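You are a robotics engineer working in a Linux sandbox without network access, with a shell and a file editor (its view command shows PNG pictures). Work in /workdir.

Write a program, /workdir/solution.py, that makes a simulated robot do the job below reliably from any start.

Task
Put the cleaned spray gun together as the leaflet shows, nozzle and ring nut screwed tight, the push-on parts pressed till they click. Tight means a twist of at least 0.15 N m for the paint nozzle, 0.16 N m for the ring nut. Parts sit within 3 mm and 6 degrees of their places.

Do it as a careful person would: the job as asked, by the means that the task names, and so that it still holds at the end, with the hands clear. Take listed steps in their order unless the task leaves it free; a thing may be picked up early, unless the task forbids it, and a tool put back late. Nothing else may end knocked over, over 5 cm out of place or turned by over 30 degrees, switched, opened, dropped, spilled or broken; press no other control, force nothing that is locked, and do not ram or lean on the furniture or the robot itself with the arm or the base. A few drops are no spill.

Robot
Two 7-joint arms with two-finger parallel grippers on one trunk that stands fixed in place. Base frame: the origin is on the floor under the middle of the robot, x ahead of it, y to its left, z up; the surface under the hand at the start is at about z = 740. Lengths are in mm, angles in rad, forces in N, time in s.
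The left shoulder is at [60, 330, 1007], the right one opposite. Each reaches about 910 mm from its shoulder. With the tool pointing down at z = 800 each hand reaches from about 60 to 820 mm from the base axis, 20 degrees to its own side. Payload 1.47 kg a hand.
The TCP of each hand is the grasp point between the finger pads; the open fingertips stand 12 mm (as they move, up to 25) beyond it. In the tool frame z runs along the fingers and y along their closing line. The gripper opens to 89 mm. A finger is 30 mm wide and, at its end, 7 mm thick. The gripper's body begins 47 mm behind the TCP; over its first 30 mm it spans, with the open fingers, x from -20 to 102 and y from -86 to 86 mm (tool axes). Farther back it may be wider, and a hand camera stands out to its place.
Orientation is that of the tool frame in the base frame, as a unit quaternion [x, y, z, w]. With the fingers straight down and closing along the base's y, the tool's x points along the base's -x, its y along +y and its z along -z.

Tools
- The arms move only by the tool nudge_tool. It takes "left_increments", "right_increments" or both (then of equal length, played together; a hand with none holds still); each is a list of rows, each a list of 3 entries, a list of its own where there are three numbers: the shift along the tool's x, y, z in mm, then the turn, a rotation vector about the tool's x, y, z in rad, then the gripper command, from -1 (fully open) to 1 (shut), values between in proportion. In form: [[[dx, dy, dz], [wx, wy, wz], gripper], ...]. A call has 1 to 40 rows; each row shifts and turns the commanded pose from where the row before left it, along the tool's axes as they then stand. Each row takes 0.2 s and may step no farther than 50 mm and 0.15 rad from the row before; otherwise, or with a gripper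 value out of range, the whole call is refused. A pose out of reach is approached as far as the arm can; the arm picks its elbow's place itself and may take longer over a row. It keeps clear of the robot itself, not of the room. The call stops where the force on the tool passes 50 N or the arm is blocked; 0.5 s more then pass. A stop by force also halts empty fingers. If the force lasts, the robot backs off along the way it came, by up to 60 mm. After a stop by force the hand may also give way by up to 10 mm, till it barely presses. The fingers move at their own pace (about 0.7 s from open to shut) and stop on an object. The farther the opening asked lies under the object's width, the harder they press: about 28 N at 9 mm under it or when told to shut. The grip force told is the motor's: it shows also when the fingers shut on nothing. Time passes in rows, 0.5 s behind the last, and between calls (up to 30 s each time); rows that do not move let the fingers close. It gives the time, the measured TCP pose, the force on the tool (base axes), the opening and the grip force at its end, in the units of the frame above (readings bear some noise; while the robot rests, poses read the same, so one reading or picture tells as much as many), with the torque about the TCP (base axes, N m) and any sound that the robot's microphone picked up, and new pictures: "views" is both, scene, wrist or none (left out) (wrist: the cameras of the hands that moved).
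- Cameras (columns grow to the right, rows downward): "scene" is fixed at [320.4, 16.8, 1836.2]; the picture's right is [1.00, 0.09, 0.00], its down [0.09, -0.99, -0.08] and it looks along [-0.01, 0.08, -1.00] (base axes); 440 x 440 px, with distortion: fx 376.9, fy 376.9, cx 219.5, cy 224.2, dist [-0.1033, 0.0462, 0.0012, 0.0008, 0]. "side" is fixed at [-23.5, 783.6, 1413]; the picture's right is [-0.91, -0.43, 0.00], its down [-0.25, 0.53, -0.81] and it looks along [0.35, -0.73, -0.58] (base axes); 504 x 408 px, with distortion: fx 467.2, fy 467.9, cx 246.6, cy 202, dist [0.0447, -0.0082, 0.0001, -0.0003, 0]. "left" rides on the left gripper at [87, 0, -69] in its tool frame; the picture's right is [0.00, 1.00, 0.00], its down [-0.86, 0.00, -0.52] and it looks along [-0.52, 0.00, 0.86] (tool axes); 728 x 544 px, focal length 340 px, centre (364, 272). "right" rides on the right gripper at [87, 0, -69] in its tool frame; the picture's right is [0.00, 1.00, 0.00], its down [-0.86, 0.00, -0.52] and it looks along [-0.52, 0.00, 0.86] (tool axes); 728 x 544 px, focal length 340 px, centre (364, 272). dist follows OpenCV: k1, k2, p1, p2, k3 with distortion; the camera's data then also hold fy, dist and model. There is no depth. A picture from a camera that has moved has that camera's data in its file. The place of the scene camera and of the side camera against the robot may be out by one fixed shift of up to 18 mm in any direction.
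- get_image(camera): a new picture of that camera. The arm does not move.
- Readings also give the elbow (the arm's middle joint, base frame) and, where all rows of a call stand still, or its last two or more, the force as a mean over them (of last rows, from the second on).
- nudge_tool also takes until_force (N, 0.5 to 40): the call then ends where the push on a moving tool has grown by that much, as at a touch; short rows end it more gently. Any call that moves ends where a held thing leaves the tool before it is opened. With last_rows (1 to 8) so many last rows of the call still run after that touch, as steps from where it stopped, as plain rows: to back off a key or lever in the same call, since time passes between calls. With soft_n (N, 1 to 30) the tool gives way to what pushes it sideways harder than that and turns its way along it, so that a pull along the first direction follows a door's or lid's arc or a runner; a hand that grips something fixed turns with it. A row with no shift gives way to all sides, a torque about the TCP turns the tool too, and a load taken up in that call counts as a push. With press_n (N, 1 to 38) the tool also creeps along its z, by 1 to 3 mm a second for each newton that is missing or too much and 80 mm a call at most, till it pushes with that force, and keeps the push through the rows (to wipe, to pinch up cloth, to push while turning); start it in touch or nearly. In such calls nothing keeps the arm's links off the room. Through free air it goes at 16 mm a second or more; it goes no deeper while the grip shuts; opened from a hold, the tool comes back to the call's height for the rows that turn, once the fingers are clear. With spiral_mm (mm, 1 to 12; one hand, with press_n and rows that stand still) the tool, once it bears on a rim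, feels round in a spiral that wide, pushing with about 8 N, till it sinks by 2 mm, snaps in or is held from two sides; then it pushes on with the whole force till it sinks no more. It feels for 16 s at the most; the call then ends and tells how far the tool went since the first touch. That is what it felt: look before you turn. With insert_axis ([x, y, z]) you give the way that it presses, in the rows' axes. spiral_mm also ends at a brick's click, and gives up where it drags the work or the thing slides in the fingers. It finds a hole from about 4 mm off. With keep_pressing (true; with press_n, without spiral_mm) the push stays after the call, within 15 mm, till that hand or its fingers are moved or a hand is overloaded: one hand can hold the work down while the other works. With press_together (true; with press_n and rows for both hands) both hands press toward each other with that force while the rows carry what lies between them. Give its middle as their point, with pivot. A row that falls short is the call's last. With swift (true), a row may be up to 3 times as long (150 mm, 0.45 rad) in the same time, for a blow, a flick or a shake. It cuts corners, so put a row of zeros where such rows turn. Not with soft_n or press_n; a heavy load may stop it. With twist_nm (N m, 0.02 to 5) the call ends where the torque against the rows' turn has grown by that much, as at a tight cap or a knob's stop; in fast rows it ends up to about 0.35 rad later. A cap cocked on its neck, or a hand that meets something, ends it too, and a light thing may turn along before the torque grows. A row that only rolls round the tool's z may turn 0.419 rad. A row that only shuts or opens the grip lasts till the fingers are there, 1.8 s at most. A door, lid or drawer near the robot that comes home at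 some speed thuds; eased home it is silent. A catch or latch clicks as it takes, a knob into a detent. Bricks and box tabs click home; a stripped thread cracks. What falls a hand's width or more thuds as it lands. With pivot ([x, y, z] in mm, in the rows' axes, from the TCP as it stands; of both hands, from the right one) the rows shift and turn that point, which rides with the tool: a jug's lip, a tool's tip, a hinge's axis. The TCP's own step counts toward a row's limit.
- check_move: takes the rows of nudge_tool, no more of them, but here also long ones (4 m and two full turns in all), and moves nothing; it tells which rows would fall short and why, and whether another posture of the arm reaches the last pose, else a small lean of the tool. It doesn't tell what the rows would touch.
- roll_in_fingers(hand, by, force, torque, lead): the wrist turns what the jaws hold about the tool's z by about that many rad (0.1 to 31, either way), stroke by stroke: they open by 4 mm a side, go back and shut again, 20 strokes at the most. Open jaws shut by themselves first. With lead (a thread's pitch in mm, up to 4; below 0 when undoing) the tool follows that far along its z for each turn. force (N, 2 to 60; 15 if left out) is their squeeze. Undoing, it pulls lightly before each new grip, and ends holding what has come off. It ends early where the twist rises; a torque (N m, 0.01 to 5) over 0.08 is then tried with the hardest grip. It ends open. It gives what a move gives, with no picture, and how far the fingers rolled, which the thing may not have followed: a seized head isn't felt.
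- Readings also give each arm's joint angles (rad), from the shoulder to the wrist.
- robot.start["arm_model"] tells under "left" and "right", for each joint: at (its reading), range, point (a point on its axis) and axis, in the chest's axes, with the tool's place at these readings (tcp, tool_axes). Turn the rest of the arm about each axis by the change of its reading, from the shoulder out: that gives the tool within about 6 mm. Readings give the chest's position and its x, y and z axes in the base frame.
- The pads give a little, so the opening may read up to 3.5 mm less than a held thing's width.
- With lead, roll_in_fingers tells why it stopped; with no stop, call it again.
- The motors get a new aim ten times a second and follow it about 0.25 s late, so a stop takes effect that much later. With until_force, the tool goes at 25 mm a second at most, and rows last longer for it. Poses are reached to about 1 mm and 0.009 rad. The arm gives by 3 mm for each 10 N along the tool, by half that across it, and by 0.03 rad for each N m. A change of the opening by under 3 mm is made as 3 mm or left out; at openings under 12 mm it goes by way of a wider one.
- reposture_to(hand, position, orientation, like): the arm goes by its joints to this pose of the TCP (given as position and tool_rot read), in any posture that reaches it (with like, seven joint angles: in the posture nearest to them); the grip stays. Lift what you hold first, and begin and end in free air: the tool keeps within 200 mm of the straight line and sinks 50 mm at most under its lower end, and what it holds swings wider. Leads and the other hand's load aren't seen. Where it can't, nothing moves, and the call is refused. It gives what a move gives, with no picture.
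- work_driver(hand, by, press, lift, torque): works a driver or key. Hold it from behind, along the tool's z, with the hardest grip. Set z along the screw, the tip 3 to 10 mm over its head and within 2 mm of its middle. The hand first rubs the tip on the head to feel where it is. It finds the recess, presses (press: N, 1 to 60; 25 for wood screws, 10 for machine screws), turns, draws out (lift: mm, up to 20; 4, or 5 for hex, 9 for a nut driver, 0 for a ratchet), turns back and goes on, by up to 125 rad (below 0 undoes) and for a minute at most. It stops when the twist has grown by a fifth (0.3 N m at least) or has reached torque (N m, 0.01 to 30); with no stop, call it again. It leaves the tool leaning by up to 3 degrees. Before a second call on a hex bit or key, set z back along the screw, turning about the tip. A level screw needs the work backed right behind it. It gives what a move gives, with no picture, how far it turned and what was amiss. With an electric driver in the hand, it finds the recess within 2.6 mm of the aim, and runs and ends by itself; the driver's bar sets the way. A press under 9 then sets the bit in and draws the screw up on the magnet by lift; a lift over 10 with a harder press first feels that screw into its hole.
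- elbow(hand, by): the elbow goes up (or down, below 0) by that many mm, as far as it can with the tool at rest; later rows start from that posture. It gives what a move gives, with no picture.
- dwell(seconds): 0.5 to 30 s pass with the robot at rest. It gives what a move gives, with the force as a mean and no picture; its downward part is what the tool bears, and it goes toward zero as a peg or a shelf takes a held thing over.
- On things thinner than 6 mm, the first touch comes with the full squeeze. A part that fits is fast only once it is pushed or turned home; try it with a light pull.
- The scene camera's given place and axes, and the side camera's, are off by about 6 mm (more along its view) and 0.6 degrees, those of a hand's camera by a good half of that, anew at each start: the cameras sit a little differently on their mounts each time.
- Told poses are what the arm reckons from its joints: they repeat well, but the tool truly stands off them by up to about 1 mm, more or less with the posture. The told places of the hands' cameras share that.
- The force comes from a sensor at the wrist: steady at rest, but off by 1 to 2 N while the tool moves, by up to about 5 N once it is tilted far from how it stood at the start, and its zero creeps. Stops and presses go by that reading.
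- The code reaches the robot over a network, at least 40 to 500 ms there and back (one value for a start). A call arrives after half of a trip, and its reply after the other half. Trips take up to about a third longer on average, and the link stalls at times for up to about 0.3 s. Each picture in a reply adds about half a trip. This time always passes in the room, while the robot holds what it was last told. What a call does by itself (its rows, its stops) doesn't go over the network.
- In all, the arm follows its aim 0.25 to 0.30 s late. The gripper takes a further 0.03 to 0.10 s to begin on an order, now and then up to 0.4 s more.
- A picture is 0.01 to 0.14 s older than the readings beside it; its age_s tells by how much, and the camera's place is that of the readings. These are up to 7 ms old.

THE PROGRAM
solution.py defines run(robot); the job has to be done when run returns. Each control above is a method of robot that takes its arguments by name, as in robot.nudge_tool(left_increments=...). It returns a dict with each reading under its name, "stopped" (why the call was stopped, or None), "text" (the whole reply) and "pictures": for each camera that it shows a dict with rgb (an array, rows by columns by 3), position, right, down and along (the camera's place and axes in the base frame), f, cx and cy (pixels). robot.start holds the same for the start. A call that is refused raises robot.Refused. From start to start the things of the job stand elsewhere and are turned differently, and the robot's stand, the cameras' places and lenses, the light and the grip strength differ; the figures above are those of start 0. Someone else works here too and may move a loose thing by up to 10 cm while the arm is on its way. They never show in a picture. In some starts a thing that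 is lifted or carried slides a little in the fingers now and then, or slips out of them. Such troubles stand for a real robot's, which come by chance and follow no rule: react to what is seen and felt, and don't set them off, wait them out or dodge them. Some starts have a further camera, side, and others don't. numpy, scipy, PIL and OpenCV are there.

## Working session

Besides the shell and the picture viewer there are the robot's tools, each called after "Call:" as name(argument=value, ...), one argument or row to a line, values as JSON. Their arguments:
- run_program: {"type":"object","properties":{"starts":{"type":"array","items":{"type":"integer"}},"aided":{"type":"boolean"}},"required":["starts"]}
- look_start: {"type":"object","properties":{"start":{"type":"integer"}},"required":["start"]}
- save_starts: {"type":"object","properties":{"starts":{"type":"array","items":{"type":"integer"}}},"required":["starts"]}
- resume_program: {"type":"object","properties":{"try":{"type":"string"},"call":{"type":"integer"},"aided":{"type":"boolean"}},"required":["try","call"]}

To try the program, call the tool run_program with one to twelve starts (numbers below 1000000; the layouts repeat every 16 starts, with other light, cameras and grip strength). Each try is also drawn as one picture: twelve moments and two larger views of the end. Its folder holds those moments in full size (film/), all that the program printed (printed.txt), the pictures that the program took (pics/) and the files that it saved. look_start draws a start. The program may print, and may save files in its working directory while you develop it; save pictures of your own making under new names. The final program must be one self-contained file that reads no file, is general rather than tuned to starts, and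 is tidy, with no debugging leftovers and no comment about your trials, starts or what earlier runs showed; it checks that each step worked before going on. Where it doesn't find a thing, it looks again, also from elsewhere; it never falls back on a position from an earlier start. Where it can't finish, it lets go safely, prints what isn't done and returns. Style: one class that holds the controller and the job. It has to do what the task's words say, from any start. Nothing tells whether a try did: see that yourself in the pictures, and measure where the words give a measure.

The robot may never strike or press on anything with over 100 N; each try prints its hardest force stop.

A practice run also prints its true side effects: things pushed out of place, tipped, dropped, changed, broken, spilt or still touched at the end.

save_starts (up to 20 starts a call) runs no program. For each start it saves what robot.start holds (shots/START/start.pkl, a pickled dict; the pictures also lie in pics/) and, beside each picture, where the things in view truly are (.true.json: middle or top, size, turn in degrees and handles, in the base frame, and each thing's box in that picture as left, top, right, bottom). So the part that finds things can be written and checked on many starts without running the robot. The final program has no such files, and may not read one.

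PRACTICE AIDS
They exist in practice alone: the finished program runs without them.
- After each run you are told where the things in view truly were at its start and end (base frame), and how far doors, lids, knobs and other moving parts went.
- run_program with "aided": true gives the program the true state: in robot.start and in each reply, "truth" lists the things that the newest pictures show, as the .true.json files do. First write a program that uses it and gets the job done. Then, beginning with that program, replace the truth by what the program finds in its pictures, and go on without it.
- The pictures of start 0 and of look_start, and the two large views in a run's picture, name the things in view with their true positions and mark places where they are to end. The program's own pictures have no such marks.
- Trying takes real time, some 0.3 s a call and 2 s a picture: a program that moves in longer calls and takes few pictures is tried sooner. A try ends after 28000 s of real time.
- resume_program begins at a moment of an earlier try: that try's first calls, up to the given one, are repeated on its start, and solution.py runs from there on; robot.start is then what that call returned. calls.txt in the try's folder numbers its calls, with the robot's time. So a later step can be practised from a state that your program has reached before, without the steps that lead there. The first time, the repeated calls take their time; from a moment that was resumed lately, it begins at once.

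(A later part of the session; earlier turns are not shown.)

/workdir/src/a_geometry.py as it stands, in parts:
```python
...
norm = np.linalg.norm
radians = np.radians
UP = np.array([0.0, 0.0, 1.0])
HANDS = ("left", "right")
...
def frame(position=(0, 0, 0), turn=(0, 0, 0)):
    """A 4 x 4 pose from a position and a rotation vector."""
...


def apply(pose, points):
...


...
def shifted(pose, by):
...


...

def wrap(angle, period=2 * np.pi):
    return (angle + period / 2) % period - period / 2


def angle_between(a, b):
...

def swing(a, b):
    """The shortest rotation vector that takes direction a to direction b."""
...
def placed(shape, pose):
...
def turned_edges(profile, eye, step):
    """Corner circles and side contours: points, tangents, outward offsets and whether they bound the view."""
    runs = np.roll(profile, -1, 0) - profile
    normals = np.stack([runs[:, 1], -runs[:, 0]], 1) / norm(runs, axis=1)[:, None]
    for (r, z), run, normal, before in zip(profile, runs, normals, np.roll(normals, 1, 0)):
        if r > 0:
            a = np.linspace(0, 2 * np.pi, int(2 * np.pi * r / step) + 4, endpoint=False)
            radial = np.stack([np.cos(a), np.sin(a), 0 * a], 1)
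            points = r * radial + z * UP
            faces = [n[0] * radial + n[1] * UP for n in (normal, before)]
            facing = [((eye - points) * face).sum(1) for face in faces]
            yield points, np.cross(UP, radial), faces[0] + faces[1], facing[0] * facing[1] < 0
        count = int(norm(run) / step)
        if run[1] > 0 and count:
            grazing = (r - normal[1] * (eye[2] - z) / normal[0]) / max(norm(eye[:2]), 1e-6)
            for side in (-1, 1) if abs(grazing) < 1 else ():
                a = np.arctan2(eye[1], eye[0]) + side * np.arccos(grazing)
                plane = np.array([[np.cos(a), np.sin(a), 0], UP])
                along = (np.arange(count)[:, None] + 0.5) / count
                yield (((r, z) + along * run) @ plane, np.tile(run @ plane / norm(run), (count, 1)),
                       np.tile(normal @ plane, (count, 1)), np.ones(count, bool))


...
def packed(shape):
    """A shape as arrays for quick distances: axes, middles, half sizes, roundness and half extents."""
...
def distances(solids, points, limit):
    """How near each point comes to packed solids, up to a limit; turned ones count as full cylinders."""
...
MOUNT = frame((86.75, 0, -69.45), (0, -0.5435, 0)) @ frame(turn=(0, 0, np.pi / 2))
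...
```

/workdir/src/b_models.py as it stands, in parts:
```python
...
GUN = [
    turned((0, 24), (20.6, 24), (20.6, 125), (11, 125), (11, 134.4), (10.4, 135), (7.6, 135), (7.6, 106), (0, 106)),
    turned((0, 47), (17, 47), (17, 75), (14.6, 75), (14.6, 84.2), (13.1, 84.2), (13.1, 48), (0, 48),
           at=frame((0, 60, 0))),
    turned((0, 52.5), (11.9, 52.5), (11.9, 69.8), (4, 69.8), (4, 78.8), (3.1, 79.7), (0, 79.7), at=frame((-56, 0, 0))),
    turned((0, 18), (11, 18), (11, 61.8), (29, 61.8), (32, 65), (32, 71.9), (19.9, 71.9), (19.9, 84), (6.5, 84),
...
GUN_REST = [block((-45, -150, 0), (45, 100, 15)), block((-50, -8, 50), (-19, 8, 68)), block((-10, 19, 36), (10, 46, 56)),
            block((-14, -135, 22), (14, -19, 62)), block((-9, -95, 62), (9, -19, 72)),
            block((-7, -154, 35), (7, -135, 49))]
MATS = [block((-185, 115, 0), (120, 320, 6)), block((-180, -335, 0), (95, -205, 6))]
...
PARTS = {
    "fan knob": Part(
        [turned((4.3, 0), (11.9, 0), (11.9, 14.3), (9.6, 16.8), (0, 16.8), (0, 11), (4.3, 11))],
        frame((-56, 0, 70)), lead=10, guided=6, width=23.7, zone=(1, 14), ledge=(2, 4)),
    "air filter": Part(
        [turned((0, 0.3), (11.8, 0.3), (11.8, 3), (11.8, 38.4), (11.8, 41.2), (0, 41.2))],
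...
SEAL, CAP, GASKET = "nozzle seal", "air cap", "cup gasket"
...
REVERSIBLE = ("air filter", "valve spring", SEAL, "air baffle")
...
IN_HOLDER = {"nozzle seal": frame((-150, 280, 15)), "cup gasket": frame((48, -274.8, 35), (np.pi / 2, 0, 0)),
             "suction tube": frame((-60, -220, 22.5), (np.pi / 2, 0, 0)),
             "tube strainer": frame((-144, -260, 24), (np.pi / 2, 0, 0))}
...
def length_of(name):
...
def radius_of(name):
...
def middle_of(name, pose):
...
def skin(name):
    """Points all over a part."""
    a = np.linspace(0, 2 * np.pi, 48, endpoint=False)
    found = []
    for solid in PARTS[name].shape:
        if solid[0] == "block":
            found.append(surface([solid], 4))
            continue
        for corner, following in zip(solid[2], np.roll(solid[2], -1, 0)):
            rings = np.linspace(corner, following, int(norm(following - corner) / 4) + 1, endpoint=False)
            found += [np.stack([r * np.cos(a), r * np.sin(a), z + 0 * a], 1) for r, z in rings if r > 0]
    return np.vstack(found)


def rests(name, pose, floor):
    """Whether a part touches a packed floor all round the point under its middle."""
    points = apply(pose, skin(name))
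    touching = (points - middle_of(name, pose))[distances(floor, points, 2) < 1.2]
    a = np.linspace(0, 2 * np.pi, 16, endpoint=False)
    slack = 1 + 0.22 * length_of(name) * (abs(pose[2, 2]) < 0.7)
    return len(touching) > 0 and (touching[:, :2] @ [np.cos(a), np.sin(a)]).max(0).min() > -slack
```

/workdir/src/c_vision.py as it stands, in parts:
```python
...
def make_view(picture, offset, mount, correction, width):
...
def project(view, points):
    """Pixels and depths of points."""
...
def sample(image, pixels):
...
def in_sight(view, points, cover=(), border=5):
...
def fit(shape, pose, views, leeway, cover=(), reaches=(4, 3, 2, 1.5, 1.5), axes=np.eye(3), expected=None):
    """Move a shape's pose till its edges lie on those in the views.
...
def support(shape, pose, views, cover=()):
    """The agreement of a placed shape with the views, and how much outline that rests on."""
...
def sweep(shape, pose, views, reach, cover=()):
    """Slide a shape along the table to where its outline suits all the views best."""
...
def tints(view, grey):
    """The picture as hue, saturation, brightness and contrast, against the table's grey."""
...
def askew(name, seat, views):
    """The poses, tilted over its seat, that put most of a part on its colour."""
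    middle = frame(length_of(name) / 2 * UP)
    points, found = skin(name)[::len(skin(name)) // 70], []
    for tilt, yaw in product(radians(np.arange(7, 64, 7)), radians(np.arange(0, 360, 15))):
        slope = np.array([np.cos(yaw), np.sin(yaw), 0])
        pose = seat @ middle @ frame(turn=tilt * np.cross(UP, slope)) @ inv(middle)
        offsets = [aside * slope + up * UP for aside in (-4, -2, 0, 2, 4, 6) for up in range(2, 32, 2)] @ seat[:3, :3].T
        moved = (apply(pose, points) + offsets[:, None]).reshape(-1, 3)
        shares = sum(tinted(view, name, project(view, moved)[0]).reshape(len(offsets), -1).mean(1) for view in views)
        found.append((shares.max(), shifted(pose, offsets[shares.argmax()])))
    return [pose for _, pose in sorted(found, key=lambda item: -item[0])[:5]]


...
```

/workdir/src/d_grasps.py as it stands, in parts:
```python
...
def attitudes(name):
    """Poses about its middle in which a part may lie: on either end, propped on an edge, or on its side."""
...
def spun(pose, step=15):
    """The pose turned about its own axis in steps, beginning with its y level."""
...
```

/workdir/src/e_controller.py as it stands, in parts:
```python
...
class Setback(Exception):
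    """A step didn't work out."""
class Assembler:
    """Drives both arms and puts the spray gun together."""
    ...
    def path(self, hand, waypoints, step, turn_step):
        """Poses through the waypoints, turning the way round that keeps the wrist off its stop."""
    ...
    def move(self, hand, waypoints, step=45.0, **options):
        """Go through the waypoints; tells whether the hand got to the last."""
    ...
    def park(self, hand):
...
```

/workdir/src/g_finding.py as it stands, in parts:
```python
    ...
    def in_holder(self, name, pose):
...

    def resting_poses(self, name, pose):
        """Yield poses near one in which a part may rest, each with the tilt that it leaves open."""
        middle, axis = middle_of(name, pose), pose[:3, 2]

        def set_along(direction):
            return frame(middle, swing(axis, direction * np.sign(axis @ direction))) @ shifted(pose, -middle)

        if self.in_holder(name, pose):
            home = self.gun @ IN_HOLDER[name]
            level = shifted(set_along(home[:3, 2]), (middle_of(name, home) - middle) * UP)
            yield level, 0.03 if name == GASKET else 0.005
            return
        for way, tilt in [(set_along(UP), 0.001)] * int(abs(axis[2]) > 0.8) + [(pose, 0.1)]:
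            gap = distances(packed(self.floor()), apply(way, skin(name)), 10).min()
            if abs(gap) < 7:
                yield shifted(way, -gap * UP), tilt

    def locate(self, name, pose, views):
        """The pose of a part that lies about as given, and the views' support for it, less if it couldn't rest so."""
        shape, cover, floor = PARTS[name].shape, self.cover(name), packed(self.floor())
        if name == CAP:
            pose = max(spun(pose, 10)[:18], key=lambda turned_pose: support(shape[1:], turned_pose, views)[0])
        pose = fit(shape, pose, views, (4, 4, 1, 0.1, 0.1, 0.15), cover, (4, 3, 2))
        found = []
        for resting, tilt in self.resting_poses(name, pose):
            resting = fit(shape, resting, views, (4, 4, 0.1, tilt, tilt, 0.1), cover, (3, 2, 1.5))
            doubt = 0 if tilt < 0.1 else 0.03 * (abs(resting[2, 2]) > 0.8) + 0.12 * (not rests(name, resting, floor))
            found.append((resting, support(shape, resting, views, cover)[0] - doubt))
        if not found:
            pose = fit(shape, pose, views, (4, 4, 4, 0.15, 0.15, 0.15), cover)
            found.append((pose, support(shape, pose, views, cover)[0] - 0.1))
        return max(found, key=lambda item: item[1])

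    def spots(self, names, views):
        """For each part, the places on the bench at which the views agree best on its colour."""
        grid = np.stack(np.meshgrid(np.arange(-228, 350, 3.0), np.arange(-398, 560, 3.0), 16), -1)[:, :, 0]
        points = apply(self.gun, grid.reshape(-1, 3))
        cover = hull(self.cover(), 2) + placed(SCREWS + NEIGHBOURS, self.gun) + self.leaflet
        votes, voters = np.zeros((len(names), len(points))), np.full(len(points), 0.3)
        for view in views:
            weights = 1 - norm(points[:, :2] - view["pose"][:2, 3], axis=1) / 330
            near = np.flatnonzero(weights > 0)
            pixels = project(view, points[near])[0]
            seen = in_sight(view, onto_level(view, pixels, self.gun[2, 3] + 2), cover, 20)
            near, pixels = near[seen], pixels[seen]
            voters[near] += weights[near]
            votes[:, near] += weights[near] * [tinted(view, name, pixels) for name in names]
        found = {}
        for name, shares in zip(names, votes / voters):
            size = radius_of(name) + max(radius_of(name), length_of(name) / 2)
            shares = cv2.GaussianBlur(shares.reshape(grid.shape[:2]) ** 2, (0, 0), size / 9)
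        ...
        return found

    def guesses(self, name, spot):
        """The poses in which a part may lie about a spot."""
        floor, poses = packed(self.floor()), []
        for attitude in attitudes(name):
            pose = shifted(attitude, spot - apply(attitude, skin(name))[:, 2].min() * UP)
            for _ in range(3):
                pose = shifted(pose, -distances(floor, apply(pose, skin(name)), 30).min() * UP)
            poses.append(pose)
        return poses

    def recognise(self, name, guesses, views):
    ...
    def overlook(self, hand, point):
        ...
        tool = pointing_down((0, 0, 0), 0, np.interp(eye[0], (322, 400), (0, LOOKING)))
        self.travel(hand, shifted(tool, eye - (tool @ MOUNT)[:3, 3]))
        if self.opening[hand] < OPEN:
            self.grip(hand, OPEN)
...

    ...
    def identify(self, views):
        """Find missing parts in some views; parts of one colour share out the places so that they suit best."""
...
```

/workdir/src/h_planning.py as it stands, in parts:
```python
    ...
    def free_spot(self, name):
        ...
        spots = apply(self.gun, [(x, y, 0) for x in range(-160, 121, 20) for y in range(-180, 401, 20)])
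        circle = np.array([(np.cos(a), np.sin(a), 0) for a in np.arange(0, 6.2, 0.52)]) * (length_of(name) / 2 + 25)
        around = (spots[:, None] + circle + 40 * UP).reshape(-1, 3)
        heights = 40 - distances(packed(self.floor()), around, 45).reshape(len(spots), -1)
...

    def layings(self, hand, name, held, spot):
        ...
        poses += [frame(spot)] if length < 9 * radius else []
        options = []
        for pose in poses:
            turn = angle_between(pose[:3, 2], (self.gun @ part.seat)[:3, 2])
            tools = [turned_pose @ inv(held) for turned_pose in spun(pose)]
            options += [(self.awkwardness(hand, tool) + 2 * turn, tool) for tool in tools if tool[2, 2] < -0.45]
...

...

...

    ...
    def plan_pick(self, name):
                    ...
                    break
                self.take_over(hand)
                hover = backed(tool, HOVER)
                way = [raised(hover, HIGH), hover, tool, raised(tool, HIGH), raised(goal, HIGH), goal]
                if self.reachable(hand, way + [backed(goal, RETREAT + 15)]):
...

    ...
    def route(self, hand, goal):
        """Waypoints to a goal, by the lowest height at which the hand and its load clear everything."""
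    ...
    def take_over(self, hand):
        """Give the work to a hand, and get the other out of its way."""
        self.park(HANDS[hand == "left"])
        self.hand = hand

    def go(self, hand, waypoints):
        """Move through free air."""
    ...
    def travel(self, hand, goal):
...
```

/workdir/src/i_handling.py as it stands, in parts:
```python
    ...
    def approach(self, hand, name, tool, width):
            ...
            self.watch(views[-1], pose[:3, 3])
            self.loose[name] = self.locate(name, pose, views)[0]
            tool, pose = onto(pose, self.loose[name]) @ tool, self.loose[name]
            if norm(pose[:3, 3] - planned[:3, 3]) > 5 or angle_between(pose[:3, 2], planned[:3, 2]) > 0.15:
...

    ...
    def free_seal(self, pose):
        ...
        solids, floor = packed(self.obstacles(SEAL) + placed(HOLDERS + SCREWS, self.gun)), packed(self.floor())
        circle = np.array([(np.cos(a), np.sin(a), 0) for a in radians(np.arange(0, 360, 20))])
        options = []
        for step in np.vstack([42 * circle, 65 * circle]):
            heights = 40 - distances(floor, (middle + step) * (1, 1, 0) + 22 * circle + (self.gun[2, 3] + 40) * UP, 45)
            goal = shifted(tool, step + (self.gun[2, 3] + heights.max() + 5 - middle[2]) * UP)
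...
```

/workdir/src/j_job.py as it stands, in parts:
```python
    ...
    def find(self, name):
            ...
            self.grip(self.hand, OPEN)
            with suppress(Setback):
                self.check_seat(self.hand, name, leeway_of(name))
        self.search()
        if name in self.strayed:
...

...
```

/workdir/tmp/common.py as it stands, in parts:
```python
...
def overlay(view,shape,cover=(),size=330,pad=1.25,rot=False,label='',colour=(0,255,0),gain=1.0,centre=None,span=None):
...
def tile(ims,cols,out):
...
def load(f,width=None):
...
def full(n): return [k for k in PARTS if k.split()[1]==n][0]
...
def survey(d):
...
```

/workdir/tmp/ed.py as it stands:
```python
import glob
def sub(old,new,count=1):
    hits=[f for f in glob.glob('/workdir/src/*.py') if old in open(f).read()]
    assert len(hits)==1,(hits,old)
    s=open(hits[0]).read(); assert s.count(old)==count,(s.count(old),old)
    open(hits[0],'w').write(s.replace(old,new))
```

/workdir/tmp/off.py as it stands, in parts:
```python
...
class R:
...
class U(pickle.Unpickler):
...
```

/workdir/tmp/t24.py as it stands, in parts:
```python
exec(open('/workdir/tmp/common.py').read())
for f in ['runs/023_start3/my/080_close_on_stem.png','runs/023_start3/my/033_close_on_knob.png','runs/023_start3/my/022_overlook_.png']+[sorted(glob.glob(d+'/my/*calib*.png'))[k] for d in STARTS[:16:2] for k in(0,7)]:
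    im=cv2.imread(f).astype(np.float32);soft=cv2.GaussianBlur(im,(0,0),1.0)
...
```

```bash
cd /workdir; ./g 045 41 'paint nozzle' 260 | head -12; echo; ./g 045 42 'knob|baffle' 190 | grep -v 'candidate.* 0\.[0-3]' | head -50
```

```text
===== paint nozzle t=658 real=635
  plan paint nozzle left direct False lean 34 az -58 held [-15.06   0.    16.69] [ 0.87 -0.    0.5 ] 2.7s
  CMP located paint nozzle err [-1.45  0.33  2.01] tilt est 88.7 true 90.0
  CMP gripped w=28.8 s0=0.46 paint nozzle err [-1.04  0.43  2.23] tilt est 88.5 true 90.0
  SEARCH ['paint nozzle']
move left False [235.25 -79.51 990.55] [108.22  62.08 -26.39] [ 0.5  0.1 -0.4]   [-1.267, -1.541, 1.031, 1.899, -1.754, -1.653, 3.06]
SETBACK paint nozzle the hand didn't get there
move left False [331.42 -17.04 991.44] [ 4.06  1.67 -9.57] [ 0.3 -0.1 -0.3]   [-1.248, -1.496, 1.014, 1.888, -1.799, -1.656, 3.054]
  SEARCH ['paint nozzle']
move left False [235.25 -79.51 990.55] [108.63  63.16 -26.46] [ 0.6  0.4 -0.2]   [-1.267, -1.543, 1.031, 1.901, -1.754, -1.653, 3.063]
SETBACK paint nozzle the hand didn't get there
move left False [331.7  -16.39 991.47] [ 3.3   1.63 -7.15] [ 0.5  0.2 -0.3]   [-1.243, -1.491, 1.011, 1.892, -1.805, -1.653, 3.06]

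===== fan knob t=124 real=238
  plan fan knob left direct True lean 0 az 15 held [ 0.    0.   26.92] [ 0. -0. -1.] 0.7s
SETBACK fan knob it doesn't lie as planned
  plan fan knob left direct True lean 17 az 36 held [10.    0.   27.42] [ 0. -0. -1.] 0.7s
SETBACK fan knob it doesn't lie as planned
  plan fan knob left direct True lean 0 az 15 held [ 0.    0.   26.92] [ 0. -0. -1.] 0.4s
   watch fan knob 0.33
   watch fan knob 0.22
  SEARCH ['fan knob']
   candidate fan knob 0.98 [ 67.12 325.3   14.39] [-0.  0.  1.]
SETBACK fan knob something has been moved
  plan fan knob left direct True lean 0 az 15 held [ 0.    0.   26.92] [ 0. -0. -1.] 0.4s
SETBACK fan knob it doesn't lie as planned
  plan fan knob left direct True lean 18 az 53 held [ 8.    0.   27.42] [ 0. -0. -1.] 0.6s
SETBACK fan knob it doesn't lie as planned
  plan fan knob left direct True lean 0 az 15 held [ 0.    0.   26.92] [ 0. -0. -1.] 0.4s
   watch fan knob 0.24
  SEARCH ['fan knob']
   candidate fan knob 0.98 [ 67.34 325.13  14.39] [-0.  0.  1.]
SETBACK fan knob something has been moved
  plan fan knob left direct True lean 0 az 15 held [ 0.    0.   26.92] [ 0. -0. -1.] 0.3s
SETBACK fan knob it doesn't lie as planned
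  plan fan knob left direct True lean 17 az 34 held [11.    0.   27.42] [ 0. -0. -1.] 0.7s
SETBACK fan knob it doesn't lie as planned
  plan fan knob left direct True lean 0 az 15 held [ 0.    0.   26.92] [ 0. -0. -1.] 0.7s
  CMP located fan knob err [0.37 1.5  2.32] tilt est 0.0 true 27.0
  CMP gripped w=27.6 s0=0.20 fan knob err [-0.24  0.49  2.31] tilt est 0.1 true 26.0
   >> nudge_tool the left tool went since the first touch: [1.7, 0.1, -4.6] | stopped in row 2 (left hand): it sank and bears again, or is held from two sides; the commanded pose is now the 
  SLID [1.04 0.2  2.13] 4.8 deg
   inserted to 7.0 of 6 [ 0.3 -0.4  1.9]
SETBACK fan knob it doesn't go on
  SLID [-0.28  0.09  0.18] 5.6 deg
   >> nudge_tool the left tool went since the first touch: [1.2, 0.3, -9.8] | stopped in row 2 (left hand): it sank and bears again, or is held from two sides; the commanded pose is now the 
   inserted to 3.6 of 6 [ 0.1 -1.1  3. ]
  TRUE seat miss [ 1.21 -0.22  0.67] tilt 0 yaw 62.0
  seat fan knob score 0.56 height 1.5 tilt 0.7 [-0.07 -0.01] yaw -0.0
   pushed 1.5 [-7.3  5.1 20.6] True
  TRUE seat miss [ 1.21 -0.22 -0.33] tilt 0 yaw 62.0
  seat fan knob score 0.54 height 0.4 tilt 0.8 [0.23 0.03] yaw -0.0
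===== air baffle t=842 real=814
  plan air baffle left direct True lean 0 az -60 held [ 0.    0.   25.27] [ 0. -0. -1.] 0.6s
  CMP located air baffle err [-5.    0.32  0.82] tilt est 0.0 true 0.0
  CMP gripped w=39.6 s0=0.57 air baffle err [-1.65  0.44  0.83] tilt est 0.3 true 0.0
   inserted to 4.2 of 10 [0.4 0.5 1.5]
  TRUE seat miss [ 2.21 -0.26  1.17] tilt 5 yaw -45.0
  seat air baffle score 0.70 height 1.4 tilt 6.1 [ 0.11 -0.17] yaw -0.0
  TRUE seat miss [ 2.21 -0.26  1.17] tilt 5 yaw -45.0
  seat air baffle score 0.65 height 1.9 tilt 5.7 [ 0.4  -0.35] yaw -0.0
SETBACK air baffle it doesn't sit in its place
  plan air baffle left direct True lean 6 az -23 held [ 0.    0.   25.27] [ 0. -0. -1.] 1.9s
```

```bash
cd /workdir; grep -A45 '===== paint nozzle' runs/045_start41/log.txt | grep -e '^move' -e unreach| cut -c1-200 | head -20; python3 - <<'E'
import pickle,numpy as np
np.set_printoptions(suppress=True,precision=2,linewidth=170)
m=pickle.load(open('/workdir/shots/9/start.pkl','rb'))['arm_model']
print({k:(v if k in('range','at') else None) for k,v in m['left'].items()})
E
cat > tmp/t46.py <<'E'
exec(open('/workdir/tmp/common.py').read())
class Hold(NamedTuple):
    a:int
ims=[];name=full(sys.argv[1])
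for f in sys.argv[3:]:
    v=load(glob.glob(f'/workdir/runs/{sys.argv[2]}/my/{f}_*.png')[0]);d=v['d']
    p=v['tool']@d['held'][1] if d['held'] else d['loose'].get(name,d['gun']@PARTS[name].seat)
    t=[t for t in d['truth'] or [] if t['name']==name]
    if t: print(f,'true',np.array(t[0]['centre'])-d['gun'][:3,3],t[0]['tilt'],t[0]['yaw'],t[0]['foot_top_z'],'est',middle_of(name,p)-d['gun'][:3,3],p[:3,2])
    ims.append(overlay(v,placed(PARTS[name].shape,p),size=300,pad=2,label=f,gain=1.3))
tile(ims,4,'/workdir/tmp/o.png')
E
ls runs/045_start42/my | grep knob | grep png | sed 's/_knob.png//' | tr '\n' ' '
```

```text
move left True [319.27  10.56 963.97] [ 0.81  0.43 -0.36] [ 0.5  0.  -0.4]   
move left True [331.5   38.14 825.96] [-0.42  0.12  0.09] [ 0.8 -0.1 -0.5]   
move left True [348.06  29.07 797.79] [-0.52 -0.11  0.36] [ 0.4 -0.2 -0.1]   
move left True [360.15  21.84 776.86] [ 0.09 -0.06 -0.1 ] [ 0.3  0.1 -0.3] {'until_force': 3}  
move left True [333.7   37.84 834.38] [-0.06 -0.83  0.12] [ 0.3 -0.1 -1.1]   
move left True [322.28  12.23 802.62] [ 0.8  -0.33  0.08] [ 0.1  0.1 -1. ]   
move left False [322.26  11.86 762.64] [ 0.6   0.2  15.89] [ 0.2  0.  -0.9] {'until_force': 3} stopped in row 18 (left hand): the force on the tool changed by as much as was asked; the commanded pose 
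move left True [306.76  27.81 817.49] [ 0.3  -0.25  0.44] [ 0.5  0.1 -0.3]   
move left True [235.25  80.49 990.55] [-0.19  0.08 -0.12] [ 0.2  0.3 -0.1]   
move left True [375.9    0.49 955.83] [-0.13  0.17 -0.41] [ 0.1  0.3 -0.3]   
move left False [235.25 -79.51 990.55] [108.22  62.08 -26.39] [ 0.5  0.1 -0.4]   [-1.267, -1.541, 1.031, 1.899, -1.754, -1.653, 3.06]
move left False [331.42 -17.04 991.44] [ 4.06  1.67 -9.57] [ 0.3 -0.1 -0.3]   [-1.248, -1.496, 1.014, 1.888, -1.799, -1.656, 3.054]
move left True [235.25  80.49 990.55] [ 0.13 -0.57 -0.97] [ 0.5  0.2 -0.3]   
move left True [375.9    0.49 955.83] [-0.65  0.32  0.97] [ 0.5  0.2 -0.2]   
{'at': [1.26903, -0.42132, -0.73007, 2.07363, -0.28013, 1.39679, -2.50699], 'range': [[-3.05433, 3.05433], [-2.02458, 2.05949], [-3.05433, 3.05433], [-0.05236, 3.15905], [-3.05433, 3.05433], [-1.65806, 3.10669], [-3.05433, 3.05433]], 'point': None, 'axis': None, 'slides': None, 'tcp': None, 'tool_axes': None}
030_overlook 031_approach 032_regroup 033_overlook 034_approach 035_regroup 036_overlook 037_approach 038_approach 039_overlook 040_overlook 041_overlook 042_regroup 043_overlook 044_approach 045_regroup 046_overlook 047_approach 048_regroup 049_overlook 050_approach 051_approach 052_overlook 053_overlook 054_overlook 055_regroup 056_overlook 057_approach 058_regroup 059_overlook 060_approach 061_regroup 062_overlook 063_approach 064_approach 065_close_on 066_pick 067_line_up 068_line_up 069_insert 070_insert 071_regroup 072_line_up 073_line_up 074_line_up 075_insert 076_insert 077_check_seat 078_press 079_check_seat 
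```

```bash
cd /workdir; sed -i 's/^class Hold(NamedTuple):$/class Hold:/; /^    a:int$/c\    pass' tmp/t46.py; python3 tmp/t46.py knob 045_start42 030 031 032 034 063 064 065 066
```

```text
030 true [ 68.21 324.74  12.07] 27 99.0 [739.0, 767.0] est [ 67.73 324.73  14.4 ] [0. 0. 1.]
031 true [ 68.21 324.74  12.07] 27 99.0 [739.0, 767.0] est [ 67.73 324.73  14.4 ] [0. 0. 1.]
032 true [ 68.21 324.74  12.07] 27 99.0 [739.0, 767.0] est [ 67.7  325.1   13.51] [-0.03  0.3   0.95]
034 true [ 68.21 324.74  12.07] 27 99.0 [739.0, 767.0] est [ 67.7  325.1   13.51] [-0.03  0.3   0.95]
063 true [ 68.21 324.74  12.07] 27 99.0 [739.0, 767.0] est [ 67.93 326.37  14.38] [-0. -0.  1.]
064 true [ 68.21 324.74  12.07] 27 99.0 [739.0, 767.0] est [ 68.58 326.29  14.39] [-0.  0.  1.]
065 true [ 69.21 325.74  12.07] 26 99.0 [739.0, 766.0] est [ 68.58 326.24  14.39] [-0.  0.  1.]
066 true [ 68.21 325.74  79.07] 26 99.0 [806.0, 833.0] est [ 68.57 325.9   81.27] [-0. -0.  1.]
```

View /workdir/tmp/o.png

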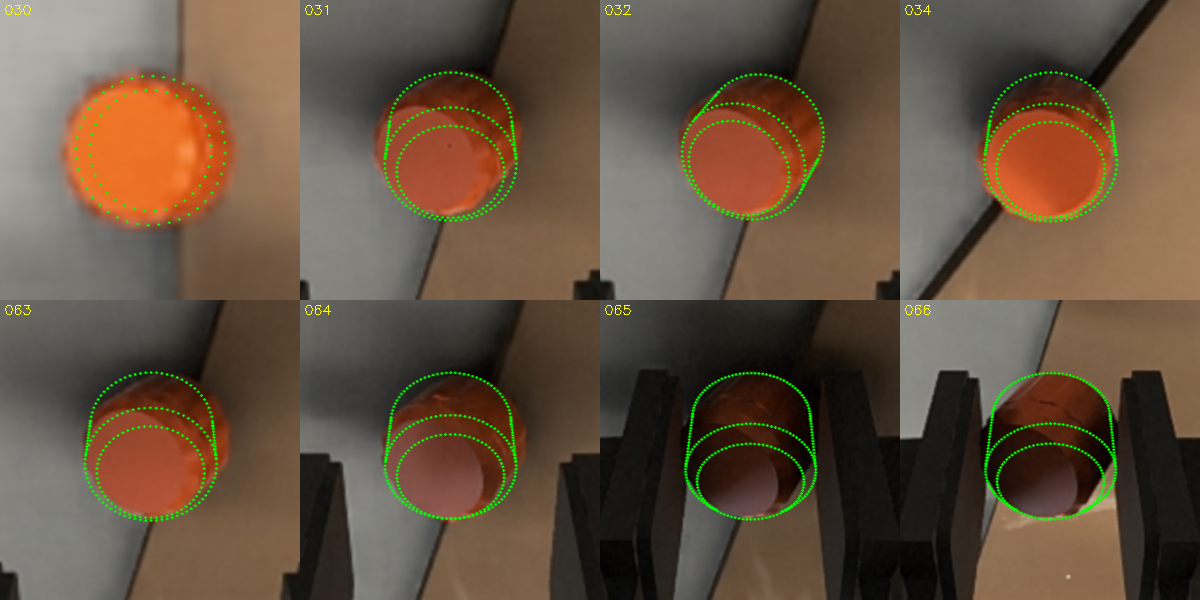

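```bash
cd /workdir/tmp; cat > e7.py <<'E'
from ed import sub
s=open('/workdir/src/b_models.py').read()
s=s[:s.index('def rests(')]+'''def lowered(name, pose, floor):
    """A part's pose, let down onto a packed floor."""
    for _ in range(3):
        pose = shifted(pose, -distances(floor, apply(pose, skin(name)), 30).min() * UP)
    return pose


def overhang(name, pose, floor):
    """How far a part's middle is beyond all its points of contact with a packed floor, and which way."""
    points = apply(pose, skin(name))
    gaps = distances(floor, points, 30)
    ways = circle(24)
    reach = ((points - middle_of(name, pose))[gaps < gaps.min() + 1.0] @ ways.T).max(0)
    return -reach.min(), ways[reach.argmin()]


def rests(name, pose, floor):
    return overhang(name, pose, floor)[0] < 1 + 0.22 * length_of(name) * (abs(pose[2, 2]) < 0.7)


def tipped(name, pose, floor):
    """The pose that a part comes to by tipping over the edge that it stands on."""
    beyond, way = overhang(name, pose, floor)
    for _ in range(14):
        middle = middle_of(name, pose)
        pose = lowered(name, frame(middle, 0.05 * np.cross(UP, way)) @ shifted(pose, -middle), floor)
        points = apply(pose, skin(name))
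        if (distances(floor, points[(points - middle) @ way > 0.6 * radius_of(name)], 2) < 0.5).any():
            break
    return pose
'''
s=s.replace("    beyond, way = overhang(name, pose, floor)\n    for _","    way = overhang(name, pose, floor)[1]\n    for _")
open('/workdir/src/b_models.py','w').write(s)
sub('''def wrap(angle''','''def circle(count):
    """Level directions all round."""
    a = np.linspace(0, 2 * np.pi, count, endpoint=False)
    return np.stack([np.cos(a), np.sin(a), 0 * a], 1)


def wrap(angle''')
sub('''            a = np.linspace(0, 2 * np.pi, int(2 * np.pi * r / step) + 4, endpoint=False)
            radial = np.stack([np.cos(a), np.sin(a), 0 * a], 1)
''','''            radial = circle(int(2 * np.pi * r / step) + 4)
''')
sub('''    a = np.linspace(0, 2 * np.pi, 48, endpoint=False)
    found = []
''','''    found = []
''')
sub('''[np.stack([r * np.cos(a), r * np.sin(a), z + 0 * a], 1) for r, z in rings if r > 0]''','''[r * circle(48) + z * UP for r, z in rings if r > 0]''')
sub('''        circle = np.array([(np.cos(a), np.sin(a), 0) for a in np.arange(0, 6.2, 0.52)]) * (length_of(name) / 2 + 25)
        around = (spots[:, None] + circle + 40 * UP).reshape(-1, 3)''','''        around = (spots[:, None] + (length_of(name) / 2 + 25) * circle(12) + 40 * UP).reshape(-1, 3)''')
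sub('''        circle = np.array([(np.cos(a), np.sin(a), 0) for a in radians(np.arange(0, 360, 20))])
        options = []
        for step in np.vstack([42 * circle, 65 * circle]):
            heights = 40 - distances(floor, (middle + step) * (1, 1, 0) + 22 * circle + (self.gun[2, 3] + 40) * UP, 45)''',
'''        options = []
        for step in np.vstack([42 * circle(18), 65 * circle(18)]):
            around = (middle + step) * (1, 1, 0) + 22 * circle(18) + (self.gun[2, 3] + 40) * UP
            heights = 40 - distances(floor, around, 45)''')
sub('''    for tilt, yaw in product(radians(np.arange(7, 64, 7)), radians(np.arange(0, 360, 15))):
        slope = np.array([np.cos(yaw), np.sin(yaw), 0])
''','''    for tilt, slope in product(radians(np.arange(7, 64, 7)), circle(24)):
''')
sub('''        floor, poses = packed(self.floor()), []
        for attitude in attitudes(name):
            pose = shifted(attitude, spot - apply(attitude, skin(name))[:, 2].min() * UP)
            for _ in range(3):
                pose = shifted(pose, -distances(floor, apply(pose, skin(name)), 30).min() * UP)
            poses.append(pose)
        return poses
''','''        floor = packed(self.floor())
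        return [lowered(name, shifted(attitude, spot - apply(attitude, skin(name))[:, 2].min() * UP), floor)
                for attitude in attitudes(name)]
''')
s=open('/workdir/src/g_finding.py').read()
a=s.index('    def resting_poses');b=s.index('    def spots')
s=s[:a]+'''    def resting_poses(self, name, pose):
        """Yield poses near one in which a part may rest, each with the tilt that it leaves open."""
        middle, axis, floor = middle_of(name, pose), pose[:3, 2], packed(self.floor())

        def set_along(direction):
            return frame(middle, swing(axis, direction * np.sign(axis @ direction))) @ shifted(pose, -middle)

        if self.in_holder(name, pose):
            home = self.gun @ IN_HOLDER[name]
            level = shifted(set_along(home[:3, 2]), (middle_of(name, home) - middle) * UP)
            yield level, 0.03 if name == GASKET else 0.005
            return
        for way, tilt in [(set_along(UP), 0.001)] * int(abs(axis[2]) > 0.8) + [(pose, 0.1)]:
            resting = lowered(name, way, floor)
            if abs(resting[2, 3] - way[2, 3]) < 7:
                yield resting, tilt
                if tilt < 0.1 and overhang(name, resting, floor)[0] > -3:
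                    yield tipped(name, resting, floor), 0.04

    def locate(self, name, pose, views):
        """The pose of a part that lies about as given, and the views' support for it, less if it couldn't rest so."""
        shape, cover, floor = PARTS[name].shape, self.cover(name), packed(self.floor())
        if name == CAP:
            pose = max(spun(pose, 10)[:18], key=lambda turned_pose: support(shape[1:], turned_pose, views)[0])
        pose = fit(shape, pose, views, (4, 4, 1, 0.1, 0.1, 0.15), cover, (4, 3, 2))
        found = []
        for resting, tilt in self.resting_poses(name, pose):
            resting = fit(shape, resting, views, (4, 4, 0.1, tilt, tilt, 0.1), cover, (3, 2, 1.5))
            doubt = 0.03 * (tilt == 0.1 and abs(resting[2, 2]) > 0.8)
            doubt += 0.12 * (not rests(name, resting, floor) and not self.in_holder(name, resting))
            found.append((resting, support(shape, resting, views, cover)[0] - doubt))
        if not found:
            pose = fit(shape, pose, views, (4, 4, 4, 0.15, 0.15, 0.15), cover)
            found.append((pose, support(shape, pose, views, cover)[0] - 0.1))
        return max(found, key=lambda item: item[1])

'''+s[b:]
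open('/workdir/src/g_finding.py','w').write(s)
sub('''        self.travel(hand, shifted(tool, eye - (tool @ MOUNT)[:3, 3]))
''','''        with suppress(Setback):
            self.travel(hand, shifted(tool, eye - (tool @ MOUNT)[:3, 3]))
''')
sub('''        """Give the work to a hand, and get the other out of its way."""
        self.park(HANDS[hand == "left"])
''','''        """Give the work to a hand, unwound if its wrist has bent over, and get the other out of its way."""
        self.park(HANDS[hand == "left"])
        if self.reading[hand + "_joint angles"][5] < 0 and not self.hold:
            self.park(hand)
''')
sub('''        self.take_over(hand)
        self.go(hand, self.route(hand, goal))
''','''        """Go to a pose by a clear route; where the arm falls short, it sets out afresh from its parking place."""
        self.take_over(hand)
        if not self.move(hand, self.route(hand, goal), 40):
            if self.reading["stopped"]:
                raise Setback("the hand was stopped on its way")
            self.park(hand)
            self.go(hand, self.route(hand, goal))
''')
E
python3 e7.py; cd ..; cat >> tmp/off.py <<'E'
def load(f):
    d=U(open(f[:-4]+'.pkl','rb')).load();p=dict(d['pic']);p['rgb']=cv2.imread(f[:-4]+'.png')[:,:,::-1]
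    v=make_view(p,d.get('offset',np.zeros(3)),d.get('camera',MOUNT),d['correction'],d['width']);v['d']=d
    if 'grey' not in d:
        g=d['gun'];t=apply(g,list(product(range(-220,150,12),range(-390,440,12),[0])));t=t[in_sight(v,t,placed(GUN+GUN_REST+MATS,g))]
        d['grey']=np.median(sample(v['rgb'],project(v,t)[0]),axis=0)
    v['tints']=tints(v,d['grey']);return v
E
cat > tmp/t47.py <<'E'
exec(open('/workdir/tmp/off.py').read())
import io,contextlib
for d in sys.argv[1:]:
    fs=sorted(glob.glob(d+'/my/*survey.png')) or sorted(glob.glob(d+'/my/*overlook_.png'))[:10]
    vs=[load(f) for f in fs];T={}
    for v in vs: T.update({t['name']:t for t in v['d']['truth']})
    j=Assembler(R(int(d.split('start')[1])));j.gun=vs[0]['d']['gun'];j.leaflet=vs[0]['d'].get('leaflet',[]);j.strayed=dict.fromkeys(PARTS);t=time.time()
    with contextlib.redirect_stdout(io.StringIO()): j.identify(vs)
    out=[]
    for n in PARTS:
        if n not in j.loose: out.append(n+' MISSING');continue
        e=norm(middle_of(n,j.loose[n])-T[n]['centre']);ti=np.degrees(angle_between(j.loose[n][:3,2],UP))
        if n in REVERSIBLE: ti=min(ti,180-ti)
        if e>3.5 or abs(ti-T[n]['tilt'])>3 or 3<T[n]['tilt']<80: out.append('%s e%.1f %.0f/%.0f'%(n.split()[1],e,ti,T[n]['tilt']))
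    print(d[5:],'%.0fs'%(time.time()-t),' | '.join(out),flush=True)
E
export OMP_NUM_THREADS=1; (python3 tmp/t47.py runs/021_start* runs/045_start4[12] > tmp/a.txt & python3 tmp/t47.py runs/022_start* > tmp/b.txt; wait); cat tmp/a.txt tmp/b.txt
```

```text
Still running in the background as job /tmp/bash_jobs.1000/c8930be25f91 (pid 8647).
```

```bash
cd /workdir; cat tmp/a.txt tmp/b.txt; cat /tmp/bash_jobs.1000/c8930be25f91/stderr | tail -5; ps aux | grep t47 | head -4 | cut -c1-150
```

```text
021_start16 63s filter e446.8 90/0 | valve spring MISSING | valve stem MISSING
021_start17 65s filter e465.7 87/0 | cover e4.7 0/0 | valve spring MISSING | valve stem MISSING
021_start18 60s filter e221.0 90/0 | spring e653.0 88/0 | valve stem MISSING | cap e1.2 14/12
021_start19 56s knob e3.5 7/0 | filter e452.1 87/0 | spring e177.9 89/0 | valve stem MISSING
021_start20 55s filter e363.2 6/0 | valve spring MISSING | valve stem MISSING
021_start21 59s filter e486.8 90/0 | valve spring MISSING | valve stem MISSING
021_start22 56s filter e313.3 87/0 | spring e370.1 88/0 | valve stem MISSING
021_start23 60s filter e552.2 0/0 | valve spring MISSING | valve stem MISSING | nut e2.5 12/12
045_start41 56s air filter MISSING | nut e0.8 8/7
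045_start42 53s knob e2.1 38/27 | baffle e5.2 0/0
022_start24 63s filter e224.5 85/0 | spring e315.3 86/0 | valve stem MISSING | cap e1.3 10/11 | nut e1.4 8/8
022_start25 64s filter e453.1 85/0 | valve spring MISSING | valve stem MISSING | nut e1.2 7/7
022_start26 64s knob e0.8 24/27 | filter e525.1 88/0 | spring e441.6 88/0 | valve stem MISSING
022_start27 63s filter e372.5 89/0 | valve spring MISSING | valve stem MISSING
022_start28 54s knob e1.5 25/27 | filter e336.5 90/0 | valve spring MISSING | valve stem MISSING | cap e1.6 11/11
022_start29 58s filter e461.9 85/0 | valve spring MISSING | valve stem MISSING
022_start30 59s air filter MISSING | spring e400.9 87/0 | valve stem MISSING | baffle e2.5 15/15
022_start31 59s filter e548.2 85/0 | valve spring MISSING | valve stem MISSING
agent     8681  0.0  0.0   4320  2676 ?        S    23:02   0:00 grep t47
```

```bash
cd /workdir; cat > tmp/t48.py <<'E'
exec(open('/workdir/tmp/off.py').read())
d=sys.argv[1]
fs=sorted(glob.glob(d+'/my/*survey.png')) or sorted(glob.glob(d+'/my/*overlook_.png'))[:10]
vs=[load(f) for f in fs];T={}
for v in vs: T.update({t['name']:t for t in v['d']['truth']})
j=Assembler(R(int(d.split('start')[1])));j.gun=vs[0]['d']['gun']
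print(len(vs),[v['d']['grey'].round().tolist() for v in vs[:3]],[k for k in vs[0]['d']])
names=['air filter','valve spring','valve stem']
sp=j.spots(names,vs)
for n in names: print(n,np.array(T[n]['centre'])-j.gun[:3,3],(sp[n]-j.gun[:3,3])[:,:2].round().tolist())
E
python3 tmp/t48.py runs/021_start16; python3 tmp/t48.py runs/045_start41; grep -c 'candidate' runs/045_start41/log.txt; grep -e 'candidate air filter' -e SEARCH runs/045_start41/log.txt | head -14; ls runs/045_start41/my | grep -c 'overlook_.png'
```

```text
10 [[148.0, 147.0, 139.0], [155.0, 156.0, 150.0], [138.0, 139.0, 135.0]] ['pic', 'truth', 'hand', 'width', 'offset', 'correction', 'gun', 'tool', 'loose', 'fitted', 'held', 'leaflet', 'grey']
air filter [-200.65  199.61   19.46] [[219.0, 22.0], [198.0, -32.0], [213.0, -167.0], [255.0, -145.0], [177.0, 82.0], [303.0, -4.0], [312.0, -112.0], [252.0, -73.0]]
valve spring [ 20.35 241.61  22.46] [[195.0, -38.0], [216.0, 22.0], [222.0, -14.0], [174.0, 85.0], [210.0, -167.0], [255.0, -115.0], [246.0, -148.0], [180.0, 40.0]]
valve stem [-48.65 406.61  24.46] [[219.0, 22.0], [198.0, -32.0], [213.0, -167.0], [255.0, -148.0], [255.0, -121.0], [177.0, 82.0], [303.0, -4.0], [312.0, -112.0]]
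10 [[128.0, 128.0, 128.0], [165.0, 153.0, 144.0], [166.0, 154.0, 145.0]] ['pic', 'truth', 'hand', 'width', 'offset', 'camera', 'correction', 'gun', 'tool', 'loose', 'fitted', 'held', 'leaflet', 'grey']
air filter [ 46.09 178.11  26.22] [[255.0, -82.0], [234.0, 40.0], [252.0, -43.0], [219.0, -101.0], [246.0, -2.0], [312.0, -31.0], [279.0, -142.0], [177.0, 94.0]]
valve spring [-56.91 140.11  23.22] [[258.0, -82.0], [216.0, -101.0], [252.0, -43.0], [237.0, 40.0], [246.0, -2.0], [174.0, 94.0], [276.0, -136.0], [285.0, -172.0]]
valve stem [-127.91  393.11   25.22] [[255.0, -82.0], [234.0, 40.0], [252.0, -43.0], [219.0, -101.0], [246.0, -2.0], [312.0, -31.0], [279.0, -142.0], [177.0, 94.0]]
53
  SEARCH ['fan knob', 'air filter', 'filter cover', 'valve spring', 'valve stem', 'nozzle seal', 'paint nozzle', 'air baffle', 'air cap', 'ring nut', 'cup gasket', 'suction tube', 'tube strainer']
   candidate air filter 0.87 [ 44.83 179.09  26.32] [0. 0. 1.]
   candidate air filter 0.25 [-51.79 145.63  26.3 ] [-0. -0.  1.]
   candidate air filter 0.32 [-134.    390.44   20.3 ] [ 0. -0.  1.]
   candidate air filter 0.19 [ -35.35 -124.38   27.73] [-0.01 -1.    0.08]
   candidate air filter 0.19 [ 235.18 -408.33   20.3 ] [-0. -0.  1.]
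   candidate air filter 0.14 [ 109.43 -295.59   20.43] [-0. -0.  1.]
   candidate air filter 0.28 [-35.17  79.43  26.96] [-0.   -1.    0.01]
   candidate air filter 0.24 [  36.8 -111.2   27.5] [ 0.02 -1.    0.04]
  SEARCH ['nozzle seal']
  SEARCH ['nozzle seal']
  SEARCH ['nozzle seal']
  SEARCH ['paint nozzle']
  SEARCH ['paint nozzle']
10
```

```bash
cd /workdir; grep -h '^gun ' runs/04[345]*/log.txt | grep -c 'leaflet True'; grep -h '^gun ' runs/04[345]*/log.txt | wc -l; ls runs/045_start42/my | grep baffle | grep png | head -6 | sed 's/_baffle.png//' | tr '\n' ' '; n=$(ls runs/045_start42/my | grep baffle | grep png | head -4 | cut -c1-3 | tr '\n' ' '); python3 tmp/t46.py baffle 045_start42 $n; grep '^gun ' runs/045_start42/log.txt
```

```text
18
18
159_overlook 160_approach 161_approach 162_close_on 163_pick 164_line_up 159 true [-201.79   -0.26    5.07] 0 -76.0 [740.0, 752.0] est [-206.5     2.18    5.9 ] [ 0. -0.  1.]
160 true [-201.79   -0.26    5.07] 0 -76.0 [740.0, 752.0] est [-206.5     2.18    5.9 ] [ 0. -0.  1.]
161 true [-201.79   -0.26    5.07] 0 -76.0 [740.0, 752.0] est [-206.82    0.75    5.9 ] [0. 0. 1.]
162 true [-203.79   -2.26    5.07] 0 -75.0 [740.0, 752.0] est [-206.79    0.07    5.9 ] [0. 0. 1.]
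gun [423.79 110.26 740.93] [0.   0.   0.62] offset [-0.95  0.28  0.63] leaflet True
```

View /workdir/tmp/o.png

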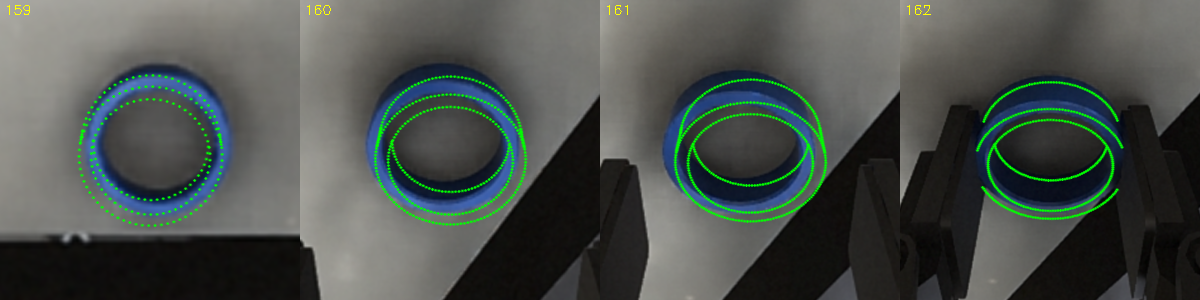

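```bash
cd /workdir/tmp; cat > e8.py <<'E'
from ed import sub
sub('''            self.loose[name] = self.locate(name, pose, views)[0]
''','''            starts = pose, sweep(PARTS[name].shape, pose, views, 7.5, self.cover(name))[0]
            self.loose[name] = max((self.locate(name, start, views) for start in starts), key=lambda item: item[1])[0]
''')
E
python3 e8.py; cd ..; cat > tmp/t49.py <<'E'
exec(open('/workdir/tmp/off.py').read())
# replay all approach locates
import re
for d in sys.argv[1:]:
    fs=sorted(glob.glob(d+'/my/*.png'));out=[]
    for i,f in enumerate(fs[:-2]):
        if '_overlook_' in f and '_approach_' in fs[i+1]:
            g=fs[i:i+3] if '_approach_' in fs[i+2] else fs[i:i+2]
            vs=[load(x) for x in g];D=vs[1]['d'];name=[n for n in PARTS if n.split()[1]==f[:-4].split('_')[-1]][0]
            j=Assembler(R(0));j.gun=D['gun'];j.loose=dict(D['loose']);j.fitted=D['fitted'];pose=j.loose[name]
            for k in range(2,len(vs)+1):
                views=vs[:k];starts=pose,sweep(PARTS[name].shape,pose,views,7.5,j.cover(name))[0]
                pose,s=max((j.locate(name,st,views) for st in starts),key=lambda it:it[1])
            t=[t for t in vs[-1]['d']['truth'] if t['name']==name]
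            if not t: continue
            t=t[0];e=middle_of(name,pose)-t['centre'];ti=np.degrees(angle_between(pose[:3,2],UP))
            if name in REVERSIBLE: ti=min(ti,180-ti)
            if norm(e)>2.6 or abs(ti-t['tilt'])>2.5 or 3<t['tilt']<80: out.append('%s %s e%.1f %.0f/%.0f'%(os.path.basename(f)[:3],name.split()[1],norm(e),ti,t['tilt']))
    print(d[5:],' | '.join(out),flush=True)
E
export OMP_NUM_THREADS=1; (timeout 500 python3 tmp/t49.py runs/045_start* > tmp/a.txt & timeout 500 python3 tmp/t49.py runs/044_start* > tmp/b.txt; wait); cat tmp/a.txt tmp/b.txt
```

```text
045_start24 152 baffle e51.3 0/0 | 168 cap e1.2 11/11 | 177 nut e1.2 8/8
045_start41 
045_start42 030 knob e1.2 25/27 | 033 knob e2.2 36/27 | 036 knob e1.4 25/27 | 043 knob e1.2 25/27 | 046 knob e2.1 37/27 | 049 knob e1.4 25/27 | 056 knob e1.3 25/27 | 059 knob e2.1 38/27 | 062 knob e1.4 25/27
045_start43 
045_start44 030 knob e1.7 26/27 | 128 cap e2.2 11/11 | 171 strainer e2.7 90/90
045_start45 158 gasket e1.1 93/90
044_start24 042 filter e59.6 0/0
044_start33 113 nozzle e2.1 86/90 | 126 baffle e86.3 0/0 | 181 gasket e3.2 91/90
044_start36 
044_start37 030 knob e2.6 0/0 | 071 spring e2.4 3/0 | 198 gasket e2.7 91/90
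044_start38 112 nozzle e2.7 92/90 | 125 baffle e2.6 0/0 | 155 gasket e7.8 90/90
044_start39 121 nozzle e2.2 93/90 | 154 nut e1.3 12/12
```

```bash
cd /workdir; cat > tmp/t50.py <<'E'
exec(open('/workdir/tmp/off.py').read())
exec('def overlay'+open('/workdir/tmp/common.py').read().split('def overlay')[1].split('def load')[0])
name='fan knob';ims=[]
for ns in (('033','034'),('059','060')):
  vs=[load(glob.glob(f'/workdir/runs/045_start42/my/{n}_*.png')[0]) for n in ns];D=vs[1]['d']
  j=Assembler(R(0));j.gun=D['gun'];j.loose=dict(D['loose']);pose=j.loose[name];shape=PARTS[name].shape;cover=j.cover(name);floor=packed(j.floor())
  pose=fit(shape,pose,vs,(4,4,1,.1,.1,.15),cover,(4,3,2))
  for r,t in j.resting_poses(name,pose):
    f=fit(shape,r,vs,(4,4,.1,t,t,.1),cover,(3,2,1.5))
    print(t,'%.0f -> %.0f'%(np.degrees(angle_between(r[:3,2],UP)),np.degrees(angle_between(f[:3,2],UP))),middle_of(name,f)-j.gun[:3,3],'%.2f'%support(shape,f,vs,cover)[0],overhang(name,f,floor)[0].round(1))
    if ns[0]=='033': ims+=[overlay(v,placed(shape,f),size=220,pad=1.5,gain=1.3) for v in vs]
tile(ims,6,'/workdir/tmp/o.png')
E
python3 tmp/t50.py
```

```text
0.001 0 -> 0 [ 67.51 326.39  14.4 ] 0.41 5.5
0.04 40 -> 36 [ 67.71 325.45  14.09] 0.47 -0.1
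0.1 17 -> 16 [ 67.4  324.8   13.32] 0.48 4.1
0.001 0 -> 0 [ 67.93 326.37  14.38] 0.40 5.5
0.04 40 -> 38 [ 67.67 325.25  14.08] 0.46 -1.5
0.1 17 -> 18 [ 67.74 324.97  13.72] 0.47 3.9
```

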